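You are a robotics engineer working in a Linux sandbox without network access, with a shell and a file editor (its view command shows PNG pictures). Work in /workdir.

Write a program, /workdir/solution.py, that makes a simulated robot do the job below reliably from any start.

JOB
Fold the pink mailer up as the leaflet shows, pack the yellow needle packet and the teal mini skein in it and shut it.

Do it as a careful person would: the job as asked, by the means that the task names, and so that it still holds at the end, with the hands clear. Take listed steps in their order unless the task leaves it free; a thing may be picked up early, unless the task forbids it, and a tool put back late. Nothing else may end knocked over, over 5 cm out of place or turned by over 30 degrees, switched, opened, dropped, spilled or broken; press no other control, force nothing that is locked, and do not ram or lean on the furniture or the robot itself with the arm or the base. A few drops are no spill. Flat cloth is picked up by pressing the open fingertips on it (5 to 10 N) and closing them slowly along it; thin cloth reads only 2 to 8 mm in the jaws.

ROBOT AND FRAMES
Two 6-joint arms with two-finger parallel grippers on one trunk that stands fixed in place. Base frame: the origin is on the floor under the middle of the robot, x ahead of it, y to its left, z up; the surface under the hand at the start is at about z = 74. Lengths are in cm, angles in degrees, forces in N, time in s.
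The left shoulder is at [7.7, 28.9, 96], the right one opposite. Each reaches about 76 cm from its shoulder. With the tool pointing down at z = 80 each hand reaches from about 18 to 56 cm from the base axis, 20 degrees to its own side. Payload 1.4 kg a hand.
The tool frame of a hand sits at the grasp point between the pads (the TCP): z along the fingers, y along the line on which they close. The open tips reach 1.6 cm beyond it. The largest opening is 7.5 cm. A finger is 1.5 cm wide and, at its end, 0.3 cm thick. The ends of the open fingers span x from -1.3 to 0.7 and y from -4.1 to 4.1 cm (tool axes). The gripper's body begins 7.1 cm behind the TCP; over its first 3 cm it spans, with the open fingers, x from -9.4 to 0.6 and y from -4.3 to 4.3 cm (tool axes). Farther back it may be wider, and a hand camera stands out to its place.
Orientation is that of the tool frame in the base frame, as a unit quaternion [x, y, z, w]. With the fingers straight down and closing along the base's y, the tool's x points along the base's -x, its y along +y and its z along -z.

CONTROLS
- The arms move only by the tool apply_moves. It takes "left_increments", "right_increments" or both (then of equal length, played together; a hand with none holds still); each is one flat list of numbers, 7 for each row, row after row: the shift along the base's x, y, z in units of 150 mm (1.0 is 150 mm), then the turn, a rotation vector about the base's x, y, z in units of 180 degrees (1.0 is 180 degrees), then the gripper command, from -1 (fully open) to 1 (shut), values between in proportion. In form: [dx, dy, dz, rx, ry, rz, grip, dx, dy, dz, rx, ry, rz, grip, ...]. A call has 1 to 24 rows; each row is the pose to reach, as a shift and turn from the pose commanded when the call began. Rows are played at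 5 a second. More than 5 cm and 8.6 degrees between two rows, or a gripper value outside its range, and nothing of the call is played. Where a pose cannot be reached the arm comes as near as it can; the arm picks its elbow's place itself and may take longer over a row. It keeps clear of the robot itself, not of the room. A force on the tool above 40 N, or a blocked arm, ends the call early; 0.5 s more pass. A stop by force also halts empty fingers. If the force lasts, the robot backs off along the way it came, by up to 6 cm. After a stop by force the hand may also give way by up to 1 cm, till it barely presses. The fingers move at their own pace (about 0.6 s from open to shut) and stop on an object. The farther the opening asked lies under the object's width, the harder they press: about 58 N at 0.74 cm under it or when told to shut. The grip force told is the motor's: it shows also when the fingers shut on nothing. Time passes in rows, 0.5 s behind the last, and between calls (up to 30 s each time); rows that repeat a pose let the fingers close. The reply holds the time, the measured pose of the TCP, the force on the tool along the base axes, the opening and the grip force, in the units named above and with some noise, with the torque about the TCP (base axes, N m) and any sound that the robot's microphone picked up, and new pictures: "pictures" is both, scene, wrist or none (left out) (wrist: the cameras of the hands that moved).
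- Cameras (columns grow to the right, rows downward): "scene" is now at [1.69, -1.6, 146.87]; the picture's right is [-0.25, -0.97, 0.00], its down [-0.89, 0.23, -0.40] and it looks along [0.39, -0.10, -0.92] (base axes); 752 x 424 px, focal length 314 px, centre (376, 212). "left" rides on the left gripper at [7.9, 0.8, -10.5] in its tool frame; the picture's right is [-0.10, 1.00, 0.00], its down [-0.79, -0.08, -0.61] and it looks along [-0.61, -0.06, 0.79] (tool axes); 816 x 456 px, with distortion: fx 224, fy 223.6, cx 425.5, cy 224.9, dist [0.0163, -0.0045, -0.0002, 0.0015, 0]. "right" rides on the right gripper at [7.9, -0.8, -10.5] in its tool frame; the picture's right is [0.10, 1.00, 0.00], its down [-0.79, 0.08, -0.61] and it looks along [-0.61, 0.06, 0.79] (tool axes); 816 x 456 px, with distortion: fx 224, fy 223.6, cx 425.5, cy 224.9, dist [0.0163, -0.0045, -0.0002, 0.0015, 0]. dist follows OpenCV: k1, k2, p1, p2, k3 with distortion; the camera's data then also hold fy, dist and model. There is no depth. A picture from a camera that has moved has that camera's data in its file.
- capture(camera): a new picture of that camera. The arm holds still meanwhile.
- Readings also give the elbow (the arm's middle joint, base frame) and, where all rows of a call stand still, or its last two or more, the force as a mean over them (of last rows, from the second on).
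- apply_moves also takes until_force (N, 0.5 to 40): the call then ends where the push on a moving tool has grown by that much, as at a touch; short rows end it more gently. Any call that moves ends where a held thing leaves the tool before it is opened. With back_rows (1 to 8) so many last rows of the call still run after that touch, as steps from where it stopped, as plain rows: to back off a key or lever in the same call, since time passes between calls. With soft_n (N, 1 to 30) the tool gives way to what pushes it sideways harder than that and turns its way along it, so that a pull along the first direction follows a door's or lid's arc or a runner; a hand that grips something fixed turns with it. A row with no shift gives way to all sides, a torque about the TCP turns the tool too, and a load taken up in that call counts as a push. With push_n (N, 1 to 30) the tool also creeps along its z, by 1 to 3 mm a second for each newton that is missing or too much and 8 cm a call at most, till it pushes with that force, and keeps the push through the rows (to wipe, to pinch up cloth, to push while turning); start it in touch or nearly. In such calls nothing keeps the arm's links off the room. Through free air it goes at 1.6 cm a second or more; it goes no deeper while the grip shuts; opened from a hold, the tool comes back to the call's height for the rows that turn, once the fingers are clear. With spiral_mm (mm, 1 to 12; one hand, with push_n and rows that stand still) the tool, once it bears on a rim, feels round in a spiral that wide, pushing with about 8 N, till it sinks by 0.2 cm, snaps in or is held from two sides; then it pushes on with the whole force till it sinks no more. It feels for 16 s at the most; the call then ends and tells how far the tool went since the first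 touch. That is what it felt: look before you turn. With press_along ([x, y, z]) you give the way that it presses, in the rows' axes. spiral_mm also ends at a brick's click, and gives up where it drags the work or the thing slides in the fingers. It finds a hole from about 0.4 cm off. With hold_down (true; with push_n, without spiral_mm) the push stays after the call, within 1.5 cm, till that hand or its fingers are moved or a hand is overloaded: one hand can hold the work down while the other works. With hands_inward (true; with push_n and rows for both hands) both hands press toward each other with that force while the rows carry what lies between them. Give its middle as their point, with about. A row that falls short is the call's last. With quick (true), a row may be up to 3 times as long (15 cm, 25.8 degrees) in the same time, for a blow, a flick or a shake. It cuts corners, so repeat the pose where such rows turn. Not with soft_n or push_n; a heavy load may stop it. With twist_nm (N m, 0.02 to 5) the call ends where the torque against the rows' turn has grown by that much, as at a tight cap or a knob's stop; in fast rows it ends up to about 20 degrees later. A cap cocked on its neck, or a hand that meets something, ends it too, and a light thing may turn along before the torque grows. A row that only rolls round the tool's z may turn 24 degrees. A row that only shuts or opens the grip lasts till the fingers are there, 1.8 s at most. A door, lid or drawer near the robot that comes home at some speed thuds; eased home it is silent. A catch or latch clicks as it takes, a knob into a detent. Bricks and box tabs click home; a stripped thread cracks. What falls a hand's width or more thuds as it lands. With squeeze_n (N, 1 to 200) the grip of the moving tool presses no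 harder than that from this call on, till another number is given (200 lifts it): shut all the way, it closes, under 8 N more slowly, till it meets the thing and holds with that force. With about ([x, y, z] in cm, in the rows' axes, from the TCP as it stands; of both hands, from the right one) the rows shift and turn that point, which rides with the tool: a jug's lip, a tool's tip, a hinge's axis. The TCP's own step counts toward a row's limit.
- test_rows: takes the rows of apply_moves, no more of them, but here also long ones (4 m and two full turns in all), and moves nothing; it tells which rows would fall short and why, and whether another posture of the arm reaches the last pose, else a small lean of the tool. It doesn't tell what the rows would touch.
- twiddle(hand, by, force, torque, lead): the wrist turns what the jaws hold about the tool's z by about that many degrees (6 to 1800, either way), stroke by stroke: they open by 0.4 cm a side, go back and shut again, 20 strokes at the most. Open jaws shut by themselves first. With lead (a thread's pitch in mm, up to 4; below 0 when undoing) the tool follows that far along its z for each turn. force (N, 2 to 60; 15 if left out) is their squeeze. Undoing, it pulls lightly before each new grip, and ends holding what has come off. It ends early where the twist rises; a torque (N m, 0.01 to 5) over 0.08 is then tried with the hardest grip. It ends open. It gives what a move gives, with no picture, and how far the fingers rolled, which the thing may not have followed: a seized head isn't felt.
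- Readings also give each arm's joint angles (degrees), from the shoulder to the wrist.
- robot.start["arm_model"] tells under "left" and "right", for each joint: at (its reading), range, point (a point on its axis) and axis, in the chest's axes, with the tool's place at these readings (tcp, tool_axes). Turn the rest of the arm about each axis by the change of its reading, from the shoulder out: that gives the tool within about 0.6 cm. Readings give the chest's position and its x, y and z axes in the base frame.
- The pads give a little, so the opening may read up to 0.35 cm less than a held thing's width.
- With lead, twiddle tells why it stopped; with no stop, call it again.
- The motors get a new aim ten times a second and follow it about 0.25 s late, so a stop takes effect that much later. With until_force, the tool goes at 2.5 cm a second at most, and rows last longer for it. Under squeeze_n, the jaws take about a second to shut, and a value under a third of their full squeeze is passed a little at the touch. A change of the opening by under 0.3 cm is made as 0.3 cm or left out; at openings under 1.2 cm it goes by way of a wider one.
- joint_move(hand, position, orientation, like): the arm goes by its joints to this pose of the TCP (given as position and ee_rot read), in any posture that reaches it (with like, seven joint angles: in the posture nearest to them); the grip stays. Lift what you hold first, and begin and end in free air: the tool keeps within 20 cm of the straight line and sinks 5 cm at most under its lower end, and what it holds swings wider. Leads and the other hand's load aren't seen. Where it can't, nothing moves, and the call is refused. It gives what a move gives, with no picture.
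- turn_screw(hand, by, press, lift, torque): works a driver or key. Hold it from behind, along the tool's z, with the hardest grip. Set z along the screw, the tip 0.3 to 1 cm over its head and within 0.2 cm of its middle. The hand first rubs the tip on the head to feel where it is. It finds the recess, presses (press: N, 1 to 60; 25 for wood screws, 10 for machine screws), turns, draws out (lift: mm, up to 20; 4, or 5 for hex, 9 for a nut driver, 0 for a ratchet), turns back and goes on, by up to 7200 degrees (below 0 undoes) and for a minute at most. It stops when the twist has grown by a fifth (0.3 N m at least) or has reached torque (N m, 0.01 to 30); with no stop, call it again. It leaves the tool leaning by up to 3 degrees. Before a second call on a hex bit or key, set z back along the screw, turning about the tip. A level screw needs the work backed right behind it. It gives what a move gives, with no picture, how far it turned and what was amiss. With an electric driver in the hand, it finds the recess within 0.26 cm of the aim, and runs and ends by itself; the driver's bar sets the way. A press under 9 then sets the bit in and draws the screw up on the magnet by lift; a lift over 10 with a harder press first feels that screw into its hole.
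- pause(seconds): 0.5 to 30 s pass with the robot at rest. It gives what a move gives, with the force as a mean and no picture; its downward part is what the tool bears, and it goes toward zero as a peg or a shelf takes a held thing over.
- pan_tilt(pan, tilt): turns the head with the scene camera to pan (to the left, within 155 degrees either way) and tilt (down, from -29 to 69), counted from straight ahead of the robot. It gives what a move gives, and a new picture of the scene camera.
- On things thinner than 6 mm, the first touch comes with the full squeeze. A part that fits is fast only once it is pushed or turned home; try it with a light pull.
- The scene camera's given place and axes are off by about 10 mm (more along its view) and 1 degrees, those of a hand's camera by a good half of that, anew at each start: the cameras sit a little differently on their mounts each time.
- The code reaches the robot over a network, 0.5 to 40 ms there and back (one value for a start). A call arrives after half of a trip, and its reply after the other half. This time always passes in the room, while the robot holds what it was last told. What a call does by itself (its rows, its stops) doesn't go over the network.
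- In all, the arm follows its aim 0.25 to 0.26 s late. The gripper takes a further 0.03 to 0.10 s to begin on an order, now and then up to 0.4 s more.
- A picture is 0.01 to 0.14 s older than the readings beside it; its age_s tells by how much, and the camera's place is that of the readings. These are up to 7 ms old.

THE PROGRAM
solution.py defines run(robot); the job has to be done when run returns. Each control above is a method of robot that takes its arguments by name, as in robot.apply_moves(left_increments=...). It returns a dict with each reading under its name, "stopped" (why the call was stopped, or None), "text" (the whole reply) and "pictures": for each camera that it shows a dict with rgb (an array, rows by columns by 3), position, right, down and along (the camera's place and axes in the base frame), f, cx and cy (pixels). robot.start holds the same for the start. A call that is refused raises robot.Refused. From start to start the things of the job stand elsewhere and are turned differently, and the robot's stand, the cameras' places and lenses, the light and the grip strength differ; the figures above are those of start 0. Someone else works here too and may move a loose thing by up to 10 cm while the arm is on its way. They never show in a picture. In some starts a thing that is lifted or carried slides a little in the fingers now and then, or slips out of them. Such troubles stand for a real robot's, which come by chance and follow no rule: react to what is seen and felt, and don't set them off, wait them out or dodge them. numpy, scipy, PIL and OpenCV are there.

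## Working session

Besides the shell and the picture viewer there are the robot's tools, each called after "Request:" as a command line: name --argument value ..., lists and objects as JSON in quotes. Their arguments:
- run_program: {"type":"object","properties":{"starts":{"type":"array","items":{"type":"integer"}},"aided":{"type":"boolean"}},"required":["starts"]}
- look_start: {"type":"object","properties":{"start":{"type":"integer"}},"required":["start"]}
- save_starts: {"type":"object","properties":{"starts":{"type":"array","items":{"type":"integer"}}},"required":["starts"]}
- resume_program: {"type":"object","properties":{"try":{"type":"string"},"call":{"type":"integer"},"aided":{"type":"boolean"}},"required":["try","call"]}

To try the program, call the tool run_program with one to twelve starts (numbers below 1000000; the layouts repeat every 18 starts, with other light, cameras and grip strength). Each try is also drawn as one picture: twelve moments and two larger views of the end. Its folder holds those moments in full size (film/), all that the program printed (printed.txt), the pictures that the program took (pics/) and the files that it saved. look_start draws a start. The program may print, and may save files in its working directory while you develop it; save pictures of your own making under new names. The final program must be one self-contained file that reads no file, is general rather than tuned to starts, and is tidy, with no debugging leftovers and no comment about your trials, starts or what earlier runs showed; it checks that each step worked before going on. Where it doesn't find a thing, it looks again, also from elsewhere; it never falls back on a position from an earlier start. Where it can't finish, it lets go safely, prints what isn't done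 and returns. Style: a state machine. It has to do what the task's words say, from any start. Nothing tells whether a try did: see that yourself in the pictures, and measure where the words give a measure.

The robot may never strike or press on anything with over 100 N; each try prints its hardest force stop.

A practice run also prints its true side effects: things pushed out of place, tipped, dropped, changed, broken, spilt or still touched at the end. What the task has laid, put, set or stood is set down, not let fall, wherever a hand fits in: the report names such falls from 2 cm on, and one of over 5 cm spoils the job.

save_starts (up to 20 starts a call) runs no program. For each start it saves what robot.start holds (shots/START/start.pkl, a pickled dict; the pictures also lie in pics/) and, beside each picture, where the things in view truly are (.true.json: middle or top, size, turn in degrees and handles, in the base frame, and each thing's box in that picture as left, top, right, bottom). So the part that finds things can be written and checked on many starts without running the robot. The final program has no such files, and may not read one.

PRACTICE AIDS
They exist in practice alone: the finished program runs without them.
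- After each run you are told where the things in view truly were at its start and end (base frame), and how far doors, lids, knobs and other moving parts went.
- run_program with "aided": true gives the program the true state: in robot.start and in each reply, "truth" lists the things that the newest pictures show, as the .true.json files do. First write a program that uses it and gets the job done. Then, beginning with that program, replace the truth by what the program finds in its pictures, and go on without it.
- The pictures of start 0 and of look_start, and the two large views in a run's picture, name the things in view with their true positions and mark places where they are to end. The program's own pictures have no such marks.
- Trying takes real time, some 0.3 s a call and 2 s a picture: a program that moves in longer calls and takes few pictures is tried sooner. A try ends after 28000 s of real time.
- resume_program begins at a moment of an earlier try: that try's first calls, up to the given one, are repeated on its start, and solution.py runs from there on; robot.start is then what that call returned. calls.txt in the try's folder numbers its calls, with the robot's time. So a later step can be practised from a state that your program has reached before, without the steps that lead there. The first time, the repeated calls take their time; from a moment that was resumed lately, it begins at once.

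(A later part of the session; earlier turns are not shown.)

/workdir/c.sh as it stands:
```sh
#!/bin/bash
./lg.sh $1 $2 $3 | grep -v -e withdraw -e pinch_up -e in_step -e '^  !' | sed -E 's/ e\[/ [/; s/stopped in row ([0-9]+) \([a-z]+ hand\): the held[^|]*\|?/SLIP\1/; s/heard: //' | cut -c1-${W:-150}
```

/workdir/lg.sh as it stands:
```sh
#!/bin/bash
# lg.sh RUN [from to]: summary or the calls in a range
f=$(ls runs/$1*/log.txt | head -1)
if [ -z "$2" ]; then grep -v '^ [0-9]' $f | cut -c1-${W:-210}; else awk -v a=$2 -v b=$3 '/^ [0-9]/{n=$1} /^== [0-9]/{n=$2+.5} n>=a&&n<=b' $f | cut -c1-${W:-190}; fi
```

```bash
cd /workdir && cat job.py
```

```text
from lib3 import *

# ---------------------------------------------------------------- the job
# Points and attitudes are written for the right hand; Rig.on mirrors them for the left.

SQUARE = -90.
WALLS_X, TRAY_X = 44., 36.5
HINGE = np.array([0, 5.9, 6.455])
PALM = np.array([.4, 0, -7.])
MOST_TRIES = {'align': 9, 'lift_edge': 7, 'shut': 3}


def cos_sin(degrees):
    return np.cos(np.radians(degrees)), np.sin(np.radians(degrees))


def item_pose(place, tilt, height, width):
    """The hand's pose at an item that lies at x, y, yaw; tilt is its orientation relative to the item."""
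    R = turn(2, place[2]) @ tilt
    return Pose([place[0], place[1], TABLE + height] - R @ TIP, R, width)


def differ(first, second, distance, angle):
    """Whether two places (x, y, yaw) of an item differ by more than this."""
    return np.hypot(*(first - second)[:2]) > distance or abs(wrap(2 * (first[2] - second[2]))) > 2 * angle


def side_wall_point(angles, distance):
    """u, v, z of a point on the inner side wall, this far from its crease, and the wall's direction there."""
    point, direction = np.array([9.33, 0, CARD / 2]), 0
    for angle, length in zip(angles, (6.3, .7, distance)):
        direction += angle
        point = point + length * np.insert(cos_sin(direction), 1, 0)
    return point, direction


def plan_mask(polygons, margin):
    """What these polygons cover from above, with a margin in cm, on the grid PLAN_X, PLAN_Y."""
    mask = np.zeros(PLAN_X.shape, np.uint8)
    for polygon in polygons:
        cv2.fillPoly(mask, [np.round(2 * (polygon[:, 1::-1] - [PLAN_Y[0, 0], PLAN_X[0, 0]])).astype(np.int32)], 1)
    return cv2.dilate(mask, cv2.getStructuringElement(cv2.MORPH_ELLIPSE, (int(4 * margin) + 1,) * 2)) > 0


class Job(Rig):
    """State machine. Each state does one step; then the robot looks, and what it sees decides the next state."""

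    def __init__(self, robot):
        super().__init__(robot)
        self.items, self.locked, self.tries = {}, set(), collections.Counter()
        self.outcomes, self.exits, self.clicks = [{}], {}, 0
        self.table, self.flat_x, self.near_edge, self.calibrated = None, None, None, False

    def call(self, control, **arguments):
        reply = super().call(control, **arguments)
        self.clicks += reply['text'].count('click')
        return reply

    # ------------------------------------------------------------ state machine

    def run(self):
        state = self.next_state()
        while state and self.tries[state] < MOST_TRIES.get(state[0], 5):
            self.tries[state] += 1
            self.step(state)
            state = self.next_state()
        if state:
            undone = ['folding the mailer'] * (len(self.locked) < 2 or state[0].startswith('bend'))
            undone += [f'packing the {name}' for name in ITEMS if not self.is_packed(name)] + ['shutting the lid']
            print('Gave up at the step', *state, '- not done:', ', '.join(undone))
        else:
            print('Done: the mailer is folded, packed and shut.')

    def step(self, state):
        self.outcomes = [{}]
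        if not self.attempt(getattr(self, state[0]), *state[1:]):
            self.back_off()
        self.withdraw()
        if self.calibrated:
            self.attempt(self.review)

    @staticmethod
    def attempt(action, *arguments, **named):
        """Does something that may go wrong; tells whether it ran through."""
        try:
            action(*arguments, **named)
        except (Trouble, ValueError, cv2.error) as trouble:
            print(action.__name__, *arguments, 'was cut short:', trouble)
            return False
        return True

    def next_state(self):
        angle = self.belief.angle
        if self.table is None:
            return 'explore',
        if not self.calibrated:
            return 'calibrate',
        if self.tries['shut',] and angle('lid') > 8:
            return None if angle('lid') > 83 else ('press_lid',) if angle('lid') > 64 else ('shut',)
        for name in ITEMS:
            if name not in self.items:
                return 'search', name
            if not self.is_packed(name) and self.is_in_the_way(name):
                return 'park', name
        if angle('back') < 20:
            return ('lift_back',) if self.stands_at(self.flat_x, 1.3, 3) else ('align',)
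        if all(angle(panel) < 45 for panel in PANELS if 'ear' in panel):
            if angle('back') < 62 or angle('front') < 30 and not self.stands_at(WALLS_X, 3, 8):
                return 'set_back',
            if angle('front') < 62:
                return 'raise_front',
        if len(self.locked) < 2:
            if not self.stands_at(WALLS_X + 1, 4, 9):
                return 'shift', WALLS_X
            sides = [side for side in ('right', 'left') if side not in self.locked]
            for side in sides:
                if min(angle(side + ' back ear'), angle(side + ' front ear')) < 60 and angle(side + ' outer') < 35:
                    return 'fold_ears', side
            if not self.tries['square_up',]:
                return 'square_up',
            flat = sum(angle(f'{sides[0]} {panel}') for panel in ('outer', 'top', 'inner')) < 7
            return 'lift_edge' if flat else 'roll_side', sides[0]
        if angle('flap') < 45:
            return 'bend_flap',
        for side in ('right', 'left'):
            if angle(side + ' wing') < 87:
                return 'bend_wing', side
        if not self.stands_at(TRAY_X, 2, 6):
            return 'shift', TRAY_X
        for name in ITEMS:
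            if not self.is_packed(name):
                return 'pack', name
        return 'shut',

    def stands_at(self, x, within, within_yaw):
        pose = self.belief.x[Belief.POSE]
        return abs(pose[0] - x) < within and abs(pose[1]) < 1.5 * within and abs(wrap(pose[5] - SQUARE)) < within_yaw

    def foresee(self, *outcomes):
        """Notes how the step may leave the panels; it may also leave them as they are."""
        self.outcomes = [*outcomes, {panel: self.belief.angle(panel) for panel in outcomes[0]}]

    # ------------------------------------------------------------ looking

    def lookout(self, side):
        """A pose beside the mailer from which the hand's camera sees all of it."""
        x, y = self.belief.frame()[0][:2]
        R = turn(2, SQUARE) @ attitude(10, 20, 10)
        R = R if side == 'right' else R * np.outer([1, -1, 1], [1, -1, 1])
        tip = [np.clip(x, 34, 47) - 5, np.clip(y, -10, 10) + 19 * SIGN[side], TABLE + 14]
        return Pose(tip - R @ TIP, R, 7.5)

    def move_aside(self):
        self.move(squeeze=200, **{side: Pose([28, 40 * s, 102], DOWN, 7.5) for side, s in SIGN.items()})

    def back_off(self):
        """Eases off, loosens the grip and draws back each hand that has no way out of its own."""
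        for side, arm in self.arms.items():
            if side not in self.exits:
                now = self.pose(side).moved(width=min(7.5, self.reading[side + '_grip_width'] + 1.5))
                self.attempt(self.move, step=1.5, squeeze=200, **{side: [now, now.moved([0, 0, 3] - 5 * now.R[:, 2])]})

    def withdraw(self):
        """Takes the working hand away from the mailer, then the one that holds it."""
        for side in sorted(SIGN, key=lambda side: side in self.exits):
            for path in self.exits.pop(side, []) + [self.lookout(side)]:
                self.attempt(self.move, step=1.5 if isinstance(path, list) else 3, squeeze=200, **{side: path})
        for side in SIGN:
            self.attempt(self.get_in_step, side)

    def review(self):
        """Finds out where the mailer and the items are and how the panels stand."""
        belief = self.belief
        views = [self.view(camera) for camera in ('scene', 'left', 'right')]
        belief.unsettle(1.5)
        belief.choose(views, self.outcomes)
        if belief.misfit(views[0]) > .12:
            belief.locate(views[0])
            belief.choose(views, self.outcomes)
        sights = [(view, *belief.camera(view)) for view in views]
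        for name in () if self.tries['shut',] else ITEMS:
            place = find_item(name, sights)
            to_beat = item_support(name, self.items[name], sights) + 6 if name in self.items else 0
            if place is not None and item_support(name, place, sights) > max(to_beat, 0):
                self.items[name] = place

    def glance(self, camera):
        """Looks again just before a touch."""
        belief, view = self.belief, self.view(camera)
        start, before = None, belief.frame()[0]
        belief.loosen(.2, .5)
        if belief.misfit(view) > .06:
            belief.loosen(1, 2)
            start = belief.aim_cameras([view])
        x, cov, _ = belief.fit([view], (8, 5, 3, 3), start)
        if belief.misfit(view, x) > .12 or np.linalg.norm(belief.frame(x)[0] - before) > 2:
            raise Trouble('the mailer is no longer where it was')
        belief.x, belief.cov = x, cov

    def explore(self):
        """Finds the blank, and how much of the table is free."""
        self.move_aside()
        pan, tilt = ((0, 60), (0, 50), (20, 60), (-20, 60), (0, 68))[self.tries['explore',] - 1]
        self.call('pan_tilt', pan=pan, tilt=tilt)
        view = self.view('scene')
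        self.belief = Belief()
        self.belief.locate(view)
        self.belief.fit_silhouette([view], {})
        self.belief.update([view], (12, 8, 5, 3, 3))
        if self.belief.misfit(view) > .12:
            raise Trouble('the blank is not in view')
        seen = view.plan(np.any(list(view.colours.values()), 0), *self.belief.camera(view)) > .5
        seen = cv2.morphologyEx(seen.astype('u1'), cv2.MORPH_CLOSE, np.ones((5, 5), 'u1'))
        seen = cv2.morphologyEx(seen, cv2.MORPH_OPEN, np.ones((9, 9), 'u1'))
        outline = max(cv2.findContours(seen, cv2.RETR_EXTERNAL, cv2.CHAIN_APPROX_SIMPLE)[0], key=cv2.contourArea)
        self.table = cv2.fillPoly(np.zeros_like(seen), [cv2.convexHull(outline)], 1) > 0
        ahead, strip = PLAN_X[:, 0], abs(PLAN_Y[0]) < 13
        self.near_edge = ahead[self.table[:, strip].all(1).argmax()]
        far = np.append(ahead[(ahead > 56) & (seen[:, strip].mean(1) < .85)], 90)[0]
        self.flat_x = float(np.clip(max(min(far - 32, 32.5), self.near_edge + 5), 30.5, 34))

    def calibrate(self):
        """Looks at the flat blank from many sides to learn how far hands and cameras are from their readings."""
        x, y = self.belief.frame()[0][:2]
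        middle = np.array([np.clip(x, 37, 42), np.clip(y, -6, 6), TABLE])
        for side, s in SIGN.items():
            views = []
            for u, v, z, yaw, inward, ahead in ((10, -3, 13, 20, 0, 0), (9, 1, 8, 80, 15, 0), (6, 3, 7, 40, 35, 10),
                                                (6, 0, 8, -10, 30, 0), (9, 0, 7, 0, -10, 20), (12, 3, 18, 90, 40, -5)):
                R = turn(2, SQUARE) @ attitude(yaw, inward, ahead) * np.outer([1, -s, 1], [1, -s, 1])
                self.move(**{side: Pose(middle + [v, s * u, z] - R @ TIP, R, 7.5)})
                views.append(self.view(side))
            self.move(**{side: self.lookout(side)})
            if not self.belief.calibrate(views):
                self.belief, self.table = Belief(), None
                raise Trouble(f'the views of the {side} hand do not fit together')
        self.calibrated = True

    # ------------------------------------------------------------ the items

    def is_packed(self, name):
        origin, frame = self.belief.frame()
        u, v = (self.items[name][:2] - origin[:2]) @ frame[:2, :2] if name in self.items else (99, 99)
        return self.tries['shut',] > 0 or len(self.locked) == 2 and abs(u) < 8 and abs(v) < 5.3

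    def work_area(self):
        """Where the mailer and the hands will pass, on the grid PLAN_X, PLAN_Y."""
        area = (abs(PLAN_Y) < 28) | (abs(PLAN_Y) < 35) & (PLAN_X > 42)
        if self.belief.angle('back') < 20:
            now, trial = self.belief.x[Belief.POSE], self.belief.x.copy()
            for part in np.linspace(0, 1, 13):
                trial[Belief.POSE] = now + part * ([self.flat_x, 0, *now[2:5], SQUARE] - now)
                area |= plan_mask(self.belief.polygons(trial), 1.5)
        return area

    def is_in_the_way(self, name):
        if self.choose_grasp(name) is None:
            return True
        return len(self.locked) < 2 and np.any(self.work_area() & plan_mask(item_faces(name, self.items[name]), 0))

    def reaches(self, side, pose):
        """Whether the arm gets to this pose with room to spare and clear of the robot's stand."""
        q = self.joints_for(side, pose)
        return joint_margin(q) > 4 and q[2] > 28 and clears_stand(side, q)

    def meets_mailer(self, pose):
        """Whether a hand in this pose is too near to a raised panel."""
        origin, frame = self.belief.frame()
        rim = rim_points(np.zeros(3), self.belief.x[Belief.ANGLES])[1]
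        x, y, z = ((origin + rim[rim[:, 2] > 1] @ frame.T - pose.p) @ pose.R).T
        beside = (x > np.maximum(1.3 * z - 3.5, -10.5)) & (x < np.where(z < -9, 11.5, 1.5))
        return np.any(beside & (abs(y) < 6) & (z < 2.5))

    def choose_grasp(self, name, spot=None):
        """The hand, flip and tilt that suit best to carry the item to a spot, else to the tray; None if none does."""
        place, options = self.items[name], []
        side = 'left' if place[1] > 0 else 'right'
        ways = itertools.product((0, 180), (15, 0, 32, -15, 45, -32), (0, 10, -10, 20, -20, 30, -30))
        for flip, lean, sway in ways if spot else ((0, 32, 0), (180, 32, 0)):
            tilt = turn(2, flip) @ turn(0, sway) @ turn(1, -lean) @ DOWN
            low, high = item_pose(place, tilt, .8, 6.5), item_pose(place, tilt, 7, 6.5)
            goal = item_pose((*(spot or (TRAY_X - 1, 18 * SIGN[side])), -flip), tilt, .8, 6.5)
            path = [high] + [low.toward(goal, part) for part in np.linspace(0, 1, 9)]
            if all(self.reaches(side, pose) for pose in path) and not any(map(self.meets_mailer, (low, high))):
                options.append((abs(lean - 15) + 5 * abs(sway) + abs(wrap(place[2] + flip)) / 4, flip, tilt))
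        return (side, *min(options, key=lambda option: option[0])[1:]) if options else None

    def take(self, name, grasp):
        """Grips the item where it lies and lifts it a little; tells where that was."""
        if grasp is None:
            raise Trouble(f'no hand gets at the {name}')
        side, _, tilt = grasp
        place = self.items.pop(name)
        self.move(**{side: item_pose(place, tilt, 7, 6.5)})
        view = self.view(side)
        found = find_item(name, [(view, *self.belief.camera(view))])
        if found is not None:
            self.items[name] = found.copy()
            found[2] = place[2] + wrap(2 * (found[2] - place[2])) / 2
        if found is None or differ(found, place, 3, 20):
            raise Trouble(f'the {name} is no longer where it was')
        self.move(step=1.5, **{side: [item_pose(found, tilt, height, 6.5) for height in (4, .8)]})
< truncated lines 303-553 >
...  pinned, floor = self.arms['left'].aim, self.feel_table('right', at(9, 0, 1), fingertip(1, 2.2))
        self.move(step=.7, right=at(9, 0, 1))
        self.move(step=.5, right=at(9, 3), left=holder(1))
        self.move(step=.8, right=[at(angle, 5.5) for angle in (13, 20, *range(30, 141, 10))], left=holder(2))
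        self.wait(15)
        self.move(step=1, right=[at(angle, 0) for angle in range(140, 59, -20)], left=holder(0))
        self.move(right=self.arms['right'].aim.moved((-1, 0, 3)))

    # ------------------------------------------------------------ ears and side walls

    def fold_ears(self, side):
        """Pushes the two ears of one side round from behind, well past the right angle."""
        ears = {1: side + ' back ear', -1: side + ' front ear'}
        walls = {wall: min(self.belief.angle(wall), 76) for wall in ('front', 'back')}
        self.foresee(*({ears[1]: back, ears[-1]: front, **walls} for back, front in ((85, 85), (85, 0), (0, 85))))

        def at(end, angle, force=0, shift=(0, 0, 0)):
            c, s = cos_sin(angle)
            ahead = np.interp(angle, (0, 140), (0, 25) if end > 0 else (22, -8))
            inward = np.interp(angle, (0, 60), (40, 30)) if end > 0 else 30
            radius = np.interp(angle, (-16, 30), (4.2, 3.5))
            point = np.add([9 + radius * c + .5 * s, end * (6.3 - radius * s + .5 * c), 2.3], shift)
            return self.on(side, point, attitude(-75, inward, ahead), 0, (-force * s, -force * c * end, 0))

        self.hold_base(OTHER[side], 2, .5)
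        for end, ear in ears.items():
            if self.belief.angle(ear) > 60:
                continue
            if end > 0:
                self.move(**{side: [at(end, -26, shift=(8, -4, 7)), at(end, -26, shift=(5, 0, 1))]})
            else:
                self.move(**{side: at(end, -16, shift=(0, 0, 6))})
            self.move(step=1.5, **{side: at(end, -26 if end > 0 else -16)})
            self.move(step=.8, **{side: [at(end, angle, 2) for angle in (15, 30, 45, 60, 75, 90, 110, 125, 143)]})
            self.wait(10)
            self.move(step=1.2, **{side: [at(end, angle) for angle in (120, 100, 80, 55)]})
            self.move(**{side: at(end, 55, shift=(2, 0, 6))})

    def square_up(self):
        """Pulls back and front wall upright by two ears, so that the side walls will roll over the ears."""
        self.foresee({'back': 84, 'front': 84})
        grips = {side: (end, np.clip(self.belief.angle(wall), 71, 84), self.belief.angle(f'{side} {wall} ear'))
                 for side, end, wall in (('left', 1, 'back'), ('right', -1, 'front'))}

        def at(side, width, upright, out=0, force=0):
            end, wall, ear = grips[side]
            tilt, ear = turn(0, 0 if upright else end * (wall - 90)), 90 if upright else ear
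            R, (c, s) = tilt @ turn(2, end * (90 - ear)) @ attitude(0, 0, 42 if end > 0 else 20), cos_sin(ear)
            point = [0, end * 5.9, .15] + tilt @ [9 + 3.4 * c, -end * 3.4 * s, 3.2] - out * R[:, 2]
            return self.on(side, point, R, width, (0, 0, -force))

        self.move(**{side: at(side, 3.5, False, 7) for side in SIGN})
        self.move(step=1.2, **{side: at(side, 3.5, False) for side in SIGN})
        self.move(squeeze=200, **{side: at(side, 0, False) for side in SIGN})
        self.move(step=.5, **{side: at(side, 0, True, force=5) for side in SIGN})
        self.wait(5)
        self.move(**{side: [at(side, 3, True), at(side, 3, True, 7)] for side in SIGN})

    def lift_edge(self, side):
        """Bends the edge of the side panels up, so that a fingertip gets under it."""
        self.foresee({side + ' inner': 13})
        self.pinch_up(side, (16.33, -2), (1, 0), 6.07, attitude(0, 0, 28), 1, 36, behind=.5)

    def roll_side(self, side):
        """Raises the side panels, rolls them over the ears and presses the tabs into their slots."""
        self.foresee(*(dict(zip((side + ' outer', side + ' top', side + ' inner'), angles))
                       for angles in ((90, 88, 92), (50, 38, 65), (25, 10, 20), (0, 0, 12))))
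        if self.locked:
            self.hold_tray(OTHER[side], WALLS_X)
        else:
            self.hold_base(OTHER[side], 3, .5)
        if self.belief.angle(side + ' outer') < 35:
            self.scoop_side(side)
        else:
            self.push_side_upright(side)
        self.move(step=.5, **{side: self.on_inner_wall(side, (90, 95, 30), 2.8, 18, 32, 5.6, 5, 1.5)})
        self.wait(6)
        self.move(step=.6, **{side: [self.on_inner_wall(side, (90, 95, 48), 3.3, 6, 36, 4.4, 3, 1, .6),
                                     self.on_inner_wall(side, (90, 92, 58), 3.8, 0, 38, 3.7, 2, 0, 1.2)]})
        self.press_tabs(side)

    def on_inner_wall(self, side, angles, distance, inward, ahead, width, force, pull=0., v=-.5):
        """The pose in which the inner fingertip pushes the inner side wall round, this far from its crease."""
        point, direction = side_wall_point(angles, distance)
        c, s = cos_sin(direction)
        return self.on(side, point + [.35 * s, v, -.35 * c], turn(1, inward) @ attitude(0, 0, ahead), width,
                       (pull * c - force * s, 0, pull * s + force * c), fingertip(1, width))

    def scoop_side(self, side):
        """Slides a fingertip under the side panels, swings them up and bends them over the ears."""
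        def scoop(outer, bend, gap=0., force=0., depth=.9):
            point, direction = side_wall_point((outer, bend / 2, bend / 2), 6.07)
            c, s = cos_sin(max(direction, 51))
            point += [gap - depth * c + .45 * s, -.5, -depth * s - .45 * c]
            point[2] = max(point[2], floor)
            return self.on(side, point, attitude(0, 52), 0, (-force * s, 0, force * c))

        floor, roll = .8, functools.partial(self.on_inner_wall, side)
        self.move(**{side: scoop(0, 12, 1.2).moved((0, 0, 4), 0)})
        self.glance(side)
        floor = self.feel_table(side, scoop(0, 12, 1.2))
        self.move(step=.5, **{side: [scoop(0, 8, 1), scoop(0, 10, 0, 1), scoop(5, 22, 0, 1.5), scoop(15, 26, 0, 1.5)]})
        self.move(step=.8, **{side: [
            scoop(25, 28, 0, 1.5, 1.1), roll((40, 14, 14), 4.6, 50, 10, 0, 1.5), roll((55, 8, 20), 3.8, 48, 20, 3.5, 2),
            roll((70, 8, 20), 2.9, 46, 25, 7.5, 2.5, -1), roll((88, 8, 20), 2, 45, 28, 7.5, 3, -1)]})
        self.move(step=.5, **{side: [
            roll((90, 25, 22), 2.1, 42, 30, 7.5, 5, 1), roll((90, 50, 22), 2.3, 36, 30, 7.5, 5.5, 1.5),
            roll((90, 75, 24), 2.5, 28, 30, 6.6, 5.5, 1.5)]})

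    def push_side_upright(self, side):
        """Pushes a side wall that has sprung back upright with the outer finger, and closes the other on its top."""
        def at(outer, force=0, out=0):
            (c, s), R = cos_sin(outer), turn(1, 45) @ attitude(0, 0, 28)
            point = np.array([9.33 + 4.9 * c + .3 * s, -.5, .15 + 4.9 * s - .3 * c]) - out * R[:, 2]
            return self.on(side, point, R, 7.5, (-force * s, 0, force * c), fingertip(-1, 7.5))

        start = self.belief.angle(side + ' outer') - 15
        self.move(**{side: at(start, out=6)})
        self.glance(side)
        self.move(step=1, **{side: [at(start)] + [at(outer, 2) for outer in np.linspace(start, 90, 5)[1:]]})
        self.move(step=.5, **{side: self.on_inner_wall(side, (90, 75, 24), 2.5, 28, 30, 3.8, 5.5, 1.5)})

    def press_tabs(self, side):
        """Swings the inner wall home with the jaws and presses on the wall's top with the palm, till both tabs click."""
        def palm(width, height=0.):
            pose = self.on(side, (min(9.65 - width / 2, 9), -3.3, 7.3 + height), attitude(0, 0, 48), tip=PALM)
            return pose.moved(width=width, force=push)

        def bear(width, wanted, squeeze):
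            for _ in range(3):
                missing = [0, 0, -wanted] + np.array(self.reading[side + '_force'])
                push[:] += np.clip(.8 * missing, [-3, -3, -12], [3, 3, 6])
                self.move(step=.3, squeeze=squeeze, **{side: palm(width)})
                if self.reading[side + '_force'][2] > wanted - 3:
                    break

        push = np.zeros(3)
        self.move(step=1, squeeze=200, **{side: palm(3.7, .6)})
        self.move(step=.4, **{side: palm(0, .3)})
        self.wait(2)
        if self.reading[side + '_grip_width'] < .55:
            raise Trouble('the side wall is not between the jaws')
        self.move(step=.3, squeeze=7, **{side: palm(0)})
        bear(0, 27, 7)
        for width, squeeze in ((1.25, 200), (0, 200), (0, 7)) * 5 + ((1.5, 200),):
            self.wait(3)
            if self.tabs_are_home(side):
                break
            bear(width, 33, squeeze)
        if self.tabs_are_home(side):
            bear(1.25, 28, 200)
            self.wait(8)
        push[:] = 0
        self.move(step=1, squeeze=200, **{side: [palm(1.5), palm(2.6, 1)]})
        self.move(**{side: palm(2.6, 7)})
        self.tabs_are_home(side)

    def tabs_are_home(self, side):
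        """Whether two more clicks were heard; if so, notes that this side is locked and square."""
        if side not in self.locked and self.clicks >= 2:
            self.locked.add(side)
            self.outcomes, self.clicks = [{}], 0
            self.belief.expect('front', 89.5, .02)
            self.belief.expect('back', 88, 1)
            for panel in ('outer', 'top', 'inner', 'back ear', 'front ear'):
                self.belief.expect(f'{side} {panel}', 90, .02)
        return side in self.locked

    # ------------------------------------------------------------ the lid

    def lid_lean(self):
        return self.belief.angle('back') + self.belief.angle('lid') - 90

    def bend_flap(self):
        """Takes the tuck flap by its corner and creases it, leaning the lid back to make room for the hand."""
        self.foresee({'flap': 62, 'lid': -10}, {'flap': 25, 'lid': -5})

        def at(lid, flap, width=0., out=0):
            tilt = turn(0, lid + flap)
            R = tilt @ attitude(90, 55, 0)
            return self.on('right', HINGE + turn(0, lid) @ [0, 0, 11.43] + tilt @ [5, 0, 1.6] - out * R[:, 2], R, width)

        self.hold_tray('left', TRAY_X)
        lid, flap = self.lid_lean(), self.belief.angle('flap')
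        self.move(right=[self.on('right', (19, 2, 20), attitude(60, 35, 0), 3.5), at(lid, flap, 3.5, 6)])
        self.glance('right')
        self.move(step=1.5, right=at(lid, flap, 3.5))
        self.move(squeeze=200, right=at(lid, flap))
        self.move(step=1.5, right=[at(lid + part * (-35 - lid), flap + part * (115 - flap))
                                   for part in np.linspace(.1, 1, 10)])
        self.wait(3)
        self.move(step=1.5, right=[at(-15, 90), at(-5, 75), at(0, 62)])
        self.move(right=[at(0, 60, 3), at(0, 60, 3, 8), self.on('right', (19, 0, 20), attitude(60, 35, 0))])

    def bend_wing(self, side):
        """Pushes a wing round from behind, following the lid as it gives way, and pinches it nearly flat on the lid."""
        self.foresee({side + ' wing': 94, 'lid': -10}, {side + ' wing': 55, 'lid': -10})

        def at(angle, force=0, out=0):
            give = np.interp(angle, (0, 25, 65, 95), (0, .9, 1, .55)) * most if force else 0
            tilt, (c, s) = turn(0, np.interp(angle, (95, 140), (self.lid_lean() - 1 + give, -18))), cos_sin(angle)
            point, R = np.array([8.2 + 4 * c + .3 * s, .3 * c - 4 * s, 4.4]), tilt @ attitude(90, 72, 0)
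            width = np.interp(angle, (30, 75, 110, 140, 157), (1.3, 7, 6.8, 4, 1.8))
            push = force * np.array([-s, -max(c, 0), 0]) * (angle < 130)
            return self.on(side, HINGE + tilt @ point - out * R[:, 2], R, width, push, fingertip(1, width))

        most = np.interp(self.belief.angle(side + ' wing'), (3, 12, 45), (14, 6, 1))
        self.hold_tray(OTHER[side], TRAY_X)
        self.move(**{side: [self.on(side, (21, 6, 14), attitude(90, 55, 0), 3), at(-28, out=5)]})
        self.glance(side)
        self.move(step=1.5, **{side: at(-28)})
        self.move(step=.8, squeeze=200, **{side: [at(angle, 3) for angle in (*range(0, 151, 10), 157)]})
        self.wait(5 + 8 * self.tries['bend_wing', side])
        self.move(step=1.5, **{side: [at(angle) for angle in (140, 120, 100, 80)]})
        self.move(**{side: at(80, out=8)})

    def shut(self):
        """Pinches flap and lid between two fingertips, swings the flap in behind the front wall, presses the lid home."""
        self.foresee({'lid': 91, 'flap': 88}, {'lid': 45, 'flap': 72}, {'lid': 15, 'flap': 70})

        def fork(lid, flap, width=None, force=3, height=0.):
            pitch = np.interp(lid, (-10, 0, 10, 20, 30, 40, 69), (-5, -18, -18, -15, -3, 10, 40))
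            normal, crease = turn(0, lid)[:, 1], HINGE + turn(0, lid) @ [0, 0, 11.43]
            point = crease + turn(0, lid + flap) @ [0, CARD / 2, 4.4]
            width = width or ((crease - point) @ normal + CARD / 2) / (turn(0, pitch)[:, 1] @ normal)
            return self.on('right', point + [0, 0, height], attitude(90, 38, pitch), width, (0, 0, -force),
                           TIP + [0, width / 2, 0])

        lid, flap = self.lid_lean(), self.belief.angle('flap')
        self.move(right=[self.on('right', (14, 2, 24), attitude(70, 30, 0), 7), fork(lid, flap, 7, 0, 2.5)])
        self.glance('right')
        self.move(step=.6, right=[fork(lid, flap, 7, 0), fork(lid + 3, (flap + 98) / 2, 7, 2), fork(lid + 7, 98, 7)])
        self.move(step=.6, right=[fork(lid + 10, 102)] + [
            fork(angle, np.interp(angle, (10, 20, 40, 50), (104, 108, 118, 120)))
            for angle in (10, 20, 30, 40, 50, 58, 64, 69) if angle > lid + 14])
        if self.miss('right')[2] > .55:
            self.move(step=1, right=[fork(58, 110, 7.5, 0), fork(35, 85, 7.5, 0), fork(20, 70, 7.5, 0, 3)])
            raise Trouble('the lid does not go down')
        self.push_lid_home([self.on_lid(69, 22, 5.2, 3), self.on_lid(71, 8, 7.5, 4)])

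    def press_lid(self):
        """Presses down a lid whose flap is already behind the front wall."""
        self.foresee({'lid': 91, 'flap': 88})
        above = self.on_lid(self.lid_lean(), 5, 7.5, 0)
        self.move(right=[self.on('right', (14, 0, 18), attitude(70, 30, 0), 7.5), above.moved((0, 0, 3))])
        self.glance('right')
        self.push_lid_home([above])

    def on_lid(self, lid, ahead, width, force):
        """The pose in which the rear fingertip presses on the lid at this angle."""
        return self.on('right', HINGE + turn(0, lid) @ [0, CARD / 2, 7], attitude(90, 38, ahead), width,
                       (0, 0, -force), TIP - [0, width / 2, 0])

    def push_lid_home(self, lead_in):
        force = 5 + 3 * self.tries['press_lid',]
        self.move(step=.6, right=lead_in + [self.on_lid(lid, 5, 7.5, force) for lid in (78, 88)])
        self.wait(12)
        self.move(step=1, right=self.on_lid(90, 5, 7.5, 0).moved((0, 0, 5)))


def run(robot):
    Job(robot).run()
```

```bash
cd /workdir && sed -n 300,556p job.py
```

```text
        if found is None or differ(found, place, 3, 20):
            raise Trouble(f'the {name} is no longer where it was')
        self.move(step=1.5, **{side: [item_pose(found, tilt, height, 6.5) for height in (4, .8)]})
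        self.move(squeeze=18, **{side: item_pose(found, tilt, .8, 0)})
        del self.items[name]
        if not 1.2 < self.reading[side + '_grip_width'] < 4.5:
            raise Trouble(f'the {name} is not in the jaws')
        self.move(step=1.5, carrying=True, **{side: item_pose(found, tilt, 2.3, 0)})
        return found

    def set_down(self, name, side, place, tilt):
        self.move(step=2, carrying=True, **{side: item_pose(place, tilt, 2.3, 0)})
        self.move(step=.7, carrying=True, **{side: item_pose(place, tilt, .8, 0)})
        self.move(squeeze=200, **{side: item_pose(place, tilt, .8, 6.5)})
        self.move(**{side: item_pose(place, tilt, 8, 6.5)})
        self.items[name] = np.array(place, float)

    def search(self, name):
        """Looks for an item that is not in view, with the arms out of the way and then from the hands."""
        attempt = self.tries['search', name] - 1
        self.move(**{side: Pose([(28, 20, 36)[attempt % 3], (40, 48, 24)[attempt % 3] * s, 102], DOWN, 7.5)
                     for side, s in SIGN.items()})
        views = [self.view(camera) for camera in ('scene', 'left', 'right')]
        place = find_item(name, [(view, *self.belief.camera(view)) for view in views])
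        if place is not None:
            self.items[name], self.tries['search', name] = place, 0

    def park(self, name):
        """Sets the item down beside the work, where it is easy to take again."""
        s = 1 if self.items[name][1] > 0 else -1
        taken = ~self.table | self.work_area()
        for other in set(self.items) - {name}:
            taken |= plan_mask(item_faces(other, self.items[other]), 5)
        crowded = cv2.blur(taken.astype('f4'), (13, 23))
        cost = np.hypot(2 * (PLAN_X - 37), PLAN_Y - 38 * s) + 300 * crowded + 100 * (PLAN_X < 36)
        spot = PLAN_X.flat[cost.argmin()], PLAN_Y.flat[cost.argmin()]
        grasp = self.choose_grasp(name, spot)
        self.take(name, grasp)
        side, flip, tilt = grasp
        self.set_down(name, side, (*spot, -flip), tilt)

    def pack(self, name):
        """Carries the item over the side wall and lays it on the tray's floor; if that fails, brings it back."""
        self.foresee({side + ' wing': self.belief.angle(side + ' wing') - 6 for side in SIGN})
        grasp = self.choose_grasp(name)
        place = self.take(name, grasp)
        side, _, tilt = grasp
        origin, frame = self.belief.frame()
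        u, opening = 2.5, self.reading[side + '_grip_width'] + 1.4
        for other in filter(self.is_packed, self.items):
            u = 2.5 * SIGN[side] * np.sign((self.items[other][:2] - origin[:2]) @ frame[:2, 0])

        def at(u, v, z, width=0.):
            return self.on(side, (u, v, z), attitude(0, 0, 32), width)

        try:
            self.glance('scene')
            self.move(step=2, carrying=True, **{side: [at(18, 1, 2.3), at(17, 0, 6.5), at(14.5, -3.5, 8.7),
                                                       at(u, -3.5, 8.7), at(u, -.6, 8.2), at(u, .4, 7)]})
            self.move(step=1, carrying=True, **{side: at(u, .4, 1.1)})
            if self.miss(side)[2] > .8:
                raise Trouble(f'the {name} does not get down to the floor')
        except Trouble:
            if self.reading[side + '_grip_width'] > 1.2:
                now = self.pose(side)
                now = now.moved((0, 0, max(0, TABLE + 10 - now.p[2])), 0)
                self.move(step=2, carrying=True, **{side: [now, item_pose(place, tilt, 8.5, 0)]})
                self.set_down(name, side, place, tilt)
            raise
        self.move(squeeze=200, **{side: at(u, .4, 1.1, opening)})
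        self.move(**{side: [at(u, -1, 6, opening), at(u, -3.5, 10, opening), at(14, -3.5, 12, opening)]})

    # ------------------------------------------------------------ holding and moving the mailer

    def align(self):
        """One stroke that drags the flat blank toward its working place, under two fingertips."""
        now = self.belief.x[Belief.POSE][[0, 1, 5]]
        way = np.array([self.flat_x, 0, SQUARE]) - now
        way *= min(1, 38 / max(abs(way[2]), 1))
        spots = np.array([(u, v, 0) for u in np.arange(-20, 21, 2.5) for v in np.arange(-10, 28, 2.5)])
        room = cv2.erode(PANEL_MASKS.any(0).astype('u1'), np.ones((31, 31), 'u1'))
        spots = spots[room[(10 * spots[:, 1] + 150).astype(int), (10 * spots[:, 0] + 250).astype(int)] > 0]
        tracks = np.array([spots @ turn(2, yaw).T + [x, y, TABLE + CARD] for x, y, yaw in
                           now + np.outer(np.linspace(0, 1, 7), way)])
        x, y = tracks[..., 0], tracks[..., 1]
        strain = np.maximum(max(29, self.near_edge + 2) - x, x - 45).max(0).clip(0)
        apart = (y[:, :, None] - y[:, None, :]).min(0)
        worth = -abs(apart - 26) - 4 * (strain[:, None] + strain) - .3 * abs(y[3][:, None] + y[3])
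        chosen = dict(zip(SIGN, np.unravel_index(worth.argmax(), worth.shape)))

        def press(side, k, height=0., force=(0, 0, 0)):
            point = tracks[k, chosen[side]]
            R = turn(1, -np.interp(point[0], (36, 52), (0, 28))) @ turn(0, -10 * SIGN[side]) @ DOWN
            return Pose(point + [0, 0, height] - R @ TIP, R, 0, force)

        def pull(side, k):
            return 6 * (.5 * unit(tracks[k, chosen[side]] - tracks[k - 1, chosen[side]]) - [0, 0, 1])

        self.move(**{side: [press(side, 0, 8), press(side, 0, 3)] for side in SIGN})
        self.glance('right')
        self.move(step=.7, **{side: [press(side, 0, .2), press(side, 0, 0, (0, 0, -6))] for side in SIGN})
        self.move(step=1, **{side: [press(side, k, 0, pull(side, k)) for k in range(1, 7)] for side in SIGN})
        self.move(step=1, **{side: press(side, 6, 0, pull(side, 6) - 3 * self.miss(side) * [1, 1, 0]) for side in SIGN})
        self.belief.place(*now + way, 1, 3)
        self.move(step=1, **{side: [press(side, 6, .3), press(side, 6, 5)] for side in SIGN})

    def bear_down(self, side, pose, force):
        """Presses on what lies at about this pose, and goes up or down until the force read is the one wanted."""
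        height = 0.
        for _ in range(3):
            self.move(step=.17, **{side: pose.moved((0, 0, height), force=(0, 0, -force))})
            excess = self.reading[side + '_force'][2] - force
            if abs(excess) < 3:
                break
            height += np.clip(excess / 30, -.3, .3)
        return self.arms[side].aim.p[2] - pose.p[2]

    def hold_base(self, side, u, v, R=attitude(90, 35, 8), enter=-1):
        """Pins the base to the table with the shut fingers; they come down where the wrist misses the flap."""
        def at(u, v, z):
            return self.on(side, (u, v, z), R, 0)

        self.move(**{side: [at(u + 5, enter, 11), at(u, enter, 3.5), at(u, v, 2)]})
        self.exits[side] = [[at(u, v, .8), at(u, v, 2), at(u, v - 1, 5)], at(u + 5, -1, 11)]
        self.move(step=.3, **{side: at(u, v, .7)})
        self.bear_down(side, at(u, v, .45), 16)

    def hold_tray(self, side, x):
        """Grips the front wall, slides the tray to this distance from the robot and presses it down."""
        def at(width, z=3.2, force=0):
            return self.on(side, (2.6, -5.9, z), attitude(90, 42, 0), width, (0, 0, -force))

        self.move(**{side: at(4, 10)})
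        self.glance(side)
        self.move(step=1.5, **{side: at(4)})
        self.move(squeeze=200, **{side: at(0)})
        if not self.stands_at(x, 1, 3):
            self.belief.place(x, 0, SQUARE, .4, 1.5)
            self.move(step=1.5, **{side: at(0)})
        self.exits[side] = [[at(0), at(4)], at(4, 10)]
        self.move(**{side: at(0, force=10)})

    def shift(self, x):
        self.hold_tray('left', x)

    def feel_table(self, side, pose, tip=TIP):
        """The height at which this fingertip just clears the table."""
        self.move(step=.6, **{side: [pose, pose.moved(force=(0, 0, -4))]})
        now = self.pose(side)
        return (now.p + now.R @ (tip * [1, -SIGN[side], 1]))[2] - TABLE + .2

    def load_on_other_finger(self, side):
        """How much of the downward push goes through the finger that is not meant to bear it."""
        R, tip = self.pose(side).R, self.arms[side].aim.tip
        moment = 100 * np.array(self.reading[side + '_wrist_torque']) - np.cross(R @ tip, self.reading[side + '_force'])
        lever = np.cross(R[:, 1] * -2 * tip[1], [0, 0, 1])
        return moment @ lever / (lever @ lever)

    def pinch_up(self, side, crease, away, length, R, finger, top, squeeze=14, press=24, behind=.7):
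        """Lifts a flat panel's edge: one finger pins the card behind the crease, the other closes on the edge."""
        away = np.array([*away, 0.])
        anchor, axis = np.array([*crease, .4]) - behind * away, np.cross(away, [0, 0, 1])

        def at(angle, width=None, force=0, height=0):
            edge = length * np.array(cos_sin(angle)) + [behind, -CARD]
            tilted = spin(axis * np.degrees(np.arctan2(edge[1], edge[0]))) @ R
            tip = fingertip(finger, width or np.linalg.norm(edge) - .15)
            return self.on(side, anchor + [0, 0, height], tilted, width or 3, (0, 0, -force), tip)

        self.move(**{side: [at(0, 7.5, height=8), at(0, 7.5, height=2.3)]})
        self.glance(side)
        self.move(step=.5, **{side: at(.5, 7.5, height=.3)})
        for start in np.arange(.5, 5):
            anchor[2] += self.bear_down(side, at(start, 7.5), press)
            if self.load_on_other_finger(side) < 4:
                break
        self.move(step=.5, squeeze=squeeze, **{side: at(start, force=press)})
        self.move(step=.4, **{side: [at(angle, force=press + 2) for angle in np.linspace(start, top, 7)[1:]]})
        self.wait(12)
        pose = self.arms[side].aim
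        self.move(squeeze=200, **{side: pose.moved((0, 0, .2), 7.5)})
        self.move(**{side: pose.moved((0, 0, 4), 7.5)})

    # ------------------------------------------------------------ back and front wall

    def lift_back(self):
        """Slides a finger under the lid's right wing and swings lid and back wall up by it."""
        self.foresee({'back': 45, 'lid': 1, 'right wing': 13}, {'back': 0, 'lid': 0, 'right wing': 10})
        lower, R = fingertip(-1, 7.5), turn(2, -12) @ attitude(0, 66)

        def flat(u, z):
            return self.on('right', (u, 18.7, z), R, 7.5, tip=lower)

        def swung(angle, u, force=2.3):
            c, s = cos_sin(angle)
            return self.on('right', (u, 5.9 + 13 * c, 13 * s), turn(0, angle / 2) @ R, 7.5,
                           (0, -force * s, force * c), lower)

        if self.belief.angle('right wing') < 8 or self.tries['lift_back',] > 2:
            self.pinch_up('right', (8.2, 19), (1, 0), 5.48, attitude(0, 0, 28), 1, 35, behind=.9)
        self.move(right=flat(17, 4))
        self.hold_base('left', 2, 0, attitude(75, 26, 20))
        floor = self.feel_table('right', flat(15.5, .6), lower)
        self.move(step=.7, right=[flat(15, floor), flat(11.2, floor)])
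        self.move(step=1.5, right=[swung(4, 10, 1.5), swung(10, 8.5)] + [swung(angle, 8) for angle in range(27, 96, 17)])
        self.wait(5)
        self.move(step=1.5, right=[swung(80, 8, 0), swung(60, 8, 0), swung(42, 9, 0), swung(42, 18, 0)])

    def set_back(self):
        """Takes the back wall by its ear, draws the blank away from the robot and overfolds the wall."""
        self.foresee({'back': 82, 'lid': 0, 'right back ear': 0}, {'back': 55, 'lid': 0, 'right back ear': 0})
        now = self.belief.angle('back')

        def at(angle, lean=None, width=0, out=0, force=0):
            R, (c, s) = attitude(-90, 30, (lean or angle) - 90), cos_sin(angle)
            return self.on('right', [12.2, 5.9 + 3.5 * c, .15 + 3.5 * s] - out * R[:, 2], R, width, (0, 0, -force))

        lean = max(now, 68)
        self.move(right=[self.on('right', (24, 6, 13), attitude(-10, 35, 5), 5), at(now, lean, 5, 8)])
        self.glance('right')
        self.move(step=1, right=at(now, lean, 5))
        self.move(squeeze=200, right=at(max(now, 55), lean))
        self.move(right=at(max(now, 72)))
        self.belief.place(WALLS_X, 0, SQUARE, 1, 3)
        self.move(step=1, right=at(85))
        self.move(step=1, right=[at(angle, force=2) for angle in (100, 120, 135, 144)])
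        self.wait(20)
        self.move(step=1, right=[at(angle) for angle in (120, 100, 82)])
        self.move(right=[at(82, width=4), at(82, width=4, out=8), self.on('right', (24, 2, 13), attitude(-30, 25, 5))])

    def raise_front(self):
        """Slides a finger under the front wall's edge and overfolds the wall."""
        self.foresee({'front': 84}, {'front': 45}, {'front': 9})
        now = self.belief.angle('front')

        def at(angle, force, gap=0):
            ahead, inward = np.interp(angle, (10, 50), (38, 45)), np.interp(angle, (20, 110), (8, 38))
            depth, width = np.interp(angle, (50, 100), (.7, 1.1)), np.interp(angle, (60, 130), (2.2, 1.3))
            (c, s), (along, up) = cos_sin(angle), cos_sin(max(angle, 90 - ahead))
            normal = np.array([0, up, along])
            point = [6, -5.9 - 6.26 * c + depth * along - gap, .15 + 6.26 * s - depth * up] - .3 * normal
            point[2] = max(point[2], floor)
            return self.on('right', point, attitude(90, inward, ahead), width, force * normal, fingertip(1, width))

        def holder(push):
            return pinned.moved(force=pinned.force - push * self.belief.frame()[1][:, 1])

        floor, start = .7, max(now, 9)
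        if now < 14:
            self.move(right=self.on('right', (10, -8, 10), attitude(60, 20), 7.5))
            self.pinch_up('right', (6, -5.9), (0, -1), 6.26, attitude(90, 25), -1, 28, 19, 26, .75)
        self.move(right=at(9, 0, 1).moved((0, 0, 3 + start / 10), 2.2))
        self.hold_base('left', -3, 2, attitude(90, 35, 2), enter=-4)
        pinned, floor = self.arms['left'].aim, self.feel_table('right', at(9, 0, 1), fingertip(1, 2.2))
        self.move(step=.7, right=at(9, 0, 1))
        self.move(step=.5, right=at(9, 3), left=holder(1))
        self.move(step=.8, right=[at(angle, 5.5) for angle in (13, 20, *range(30, 141, 10))], left=holder(2))
```

```bash
cd /workdir && ./c.sh 094_start44 464 483; echo; ./c.sh 094_start46 463 481; echo; ./c.sh 094_start47 471 491
```

```text
== 466 shut [ 37.    1.3 -90. ] front=90 back=89 lid=-2 flap=60 RW=95 LW=93 t=910
 467 shut:13 R[0.1 2.6 22.2] [0.1 -0. -0.5] f[-2 3 1] w6.9 
 BAD glance err[-1.2 -0.9 1.7] 
 470 shut:15 R[0.1 1. 16.7] [0.1 0.3 -0.3] f[-1 2 1] w6.9 lid=1 flap=62 
 471 shut:16 R[0.2 -1.7 12.9] [0.2 2.6 6.7] f[1 2 7] w5.3 [30. 2. -94.] t9 lid=-2 flap=78 
 472 shut:16 R[-0.3 -2.1 9. ] [-0.3 2.1 2.8] f[2 -6 21] w5.1 [30.9 2.2 -93. ] t26 back=84 lid=61 flap=80 
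 473 shut:16 R[-0.5 -2. 8.5] [-0.5 2.3 2.3] f[-1 -4 15] w5.1 [32.3 2.3 -92. ] t18 front=90 flap=79 
 474 shut:20 R[-0.1 -2.5 19.7] [-0.1 -0.1 -0.6] f[1 -2 -1] w7.5 [35.4 2.4 -87. ] t3 back=90 lid=21 flap=48 
 475 shut:20 R[-0. -2.3 20.2] [-0. 0.1 -0.1] f[1 -1 -1] w7.5 [35.5 2.3 -86. ] lid=25 flap=49 
shut was cut short: the lid does not go down
 476 back_off:5 L[-20.6 -4. 21.7] [0.1 0.2 0.1] f[0 0 -1] w7.5 
 477 back_off:5 R[1.7 5.3 26.6] [-1.4 3. 0.4] f[1 0 0] w7.5 
 review err[ 0.2 -0.8 0. ] skein[ 2. -2.2 1. ] packet[ 2.6 -1.6 1. ]

== 465 shut [ 37.2   0.  -89. ] front=90 back=89 lid=-2 flap=60 RW=95 LW=93 t=927
 466 shut:13 R[0.1 2.6 22.8] [0.1 -0.2 0.1] f[1 -3 -2] w7.2 
 glance err[-0. -0.1 0.1] 
 469 shut:15 R[-0. 0.5 17. ] [-0. -0.3 -0.1] f[0 3 3] w7.2 lid=6 flap=100 
 470 shut:16 R[0. -2.8 12.3] [0. 1.4 6.1] f[0 0 4] w5.0 [36.9 0. -89. ] back=91 lid=31 flap=119 
 471 shut:16 R[0.2 -4.5 5.9] [0.2 -0.3 -0.3] f[-1 0 3] w4.5 [36.3 0.1 -89. ] lid=69 flap=132 
 472 push_lid_home:2 R[0.1 -1. 6.9] [0.1 0.1 0.1] f[5 -4 14] w7.5 [36.4 0. -90. ] lid=86 flap=57 
 473 push_lid_home:3 flap=52 
 474 push_lid_home:4 R[-0. -1. 11.8] [-0. 0.1 0.2] f[-1 0 -2] w7.5 [36.2 0. -91. ] lid=55 flap=67 
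 review err[-0.2 -0. 0.6] lid=57/54 packet[2.1 0.1 1. ]
== 480 shut [ 36.2   0.  -91. ] front=91 back=91 lid=54 flap=67 RW=95 LW=93 t=969
 481 shut:13 R[0.7 -8.2 12.5] [0.7 -0.8 -0.6] f[1 0 0] w7.2 
 glance err[-0.2 0.1 0.5] lid=57/54

== 473 shut [ 36.1   0.1 -89. ] front=90 back=89 lid=-4 flap=59 RW=95 LW=94 t=935
 474 shut:13 R[0.3 3.6 22.7] [0.3 0.3 -0.2] f[1 -2 -2] w7.2 
 glance err[ 0.4 0.2 -0. ] 
 477 shut:15 R[0.3 0.9 17. ] [0.3 -0.2 -0.2] f[1 1 3] w7.2 lid=5 flap=101 
 478 shut:16 R[0.2 -3. 12.4] [0.2 1.3 6.2] f[1 0 5] w5.0 back=91 lid=33 flap=118 
 479 shut:16 R[0.1 -4.5 5.9] [0.1 -0.2 -0.2] f[0 0 2] w4.6 [36.2 0.3 -90. ] lid=72 flap=122 SLIP23
 480 shut:16 L[-19. -5.3 14. ] [0. -0.2 0. ] f[0 1 0] w7.5 R[0.1 -4.5 5.9] e[0.1 -0.3 -0.3] f[-1 0 3] w4.6 
 481 push_lid_home:2 R[0.5 -1.1 6.5] [0.5 0. -0.3] f[3 -2 10] w7.5 [35.9 0. -91. ] lid=91 flap=88 
 482 push_lid_home:3 
 483 push_lid_home:4 R[0.1 -0.7 11.7] [0.1 0.4 0.1] f[0 0 0] w7.5 
 review err[0.4 0.3 0.6] lid=86/91
Done: the mailer is folded, packed and shut.
== end 491 [ 35.9   0.  -91. ] base=0 front=89 back=91 lid=91 flap=88 RFE=90 RBE=90 RO=90 RT=90 RI=90 RW=95 LFE=90 LBE=90 LO=90 LT=90 LI=89 LW=94 t=98
```

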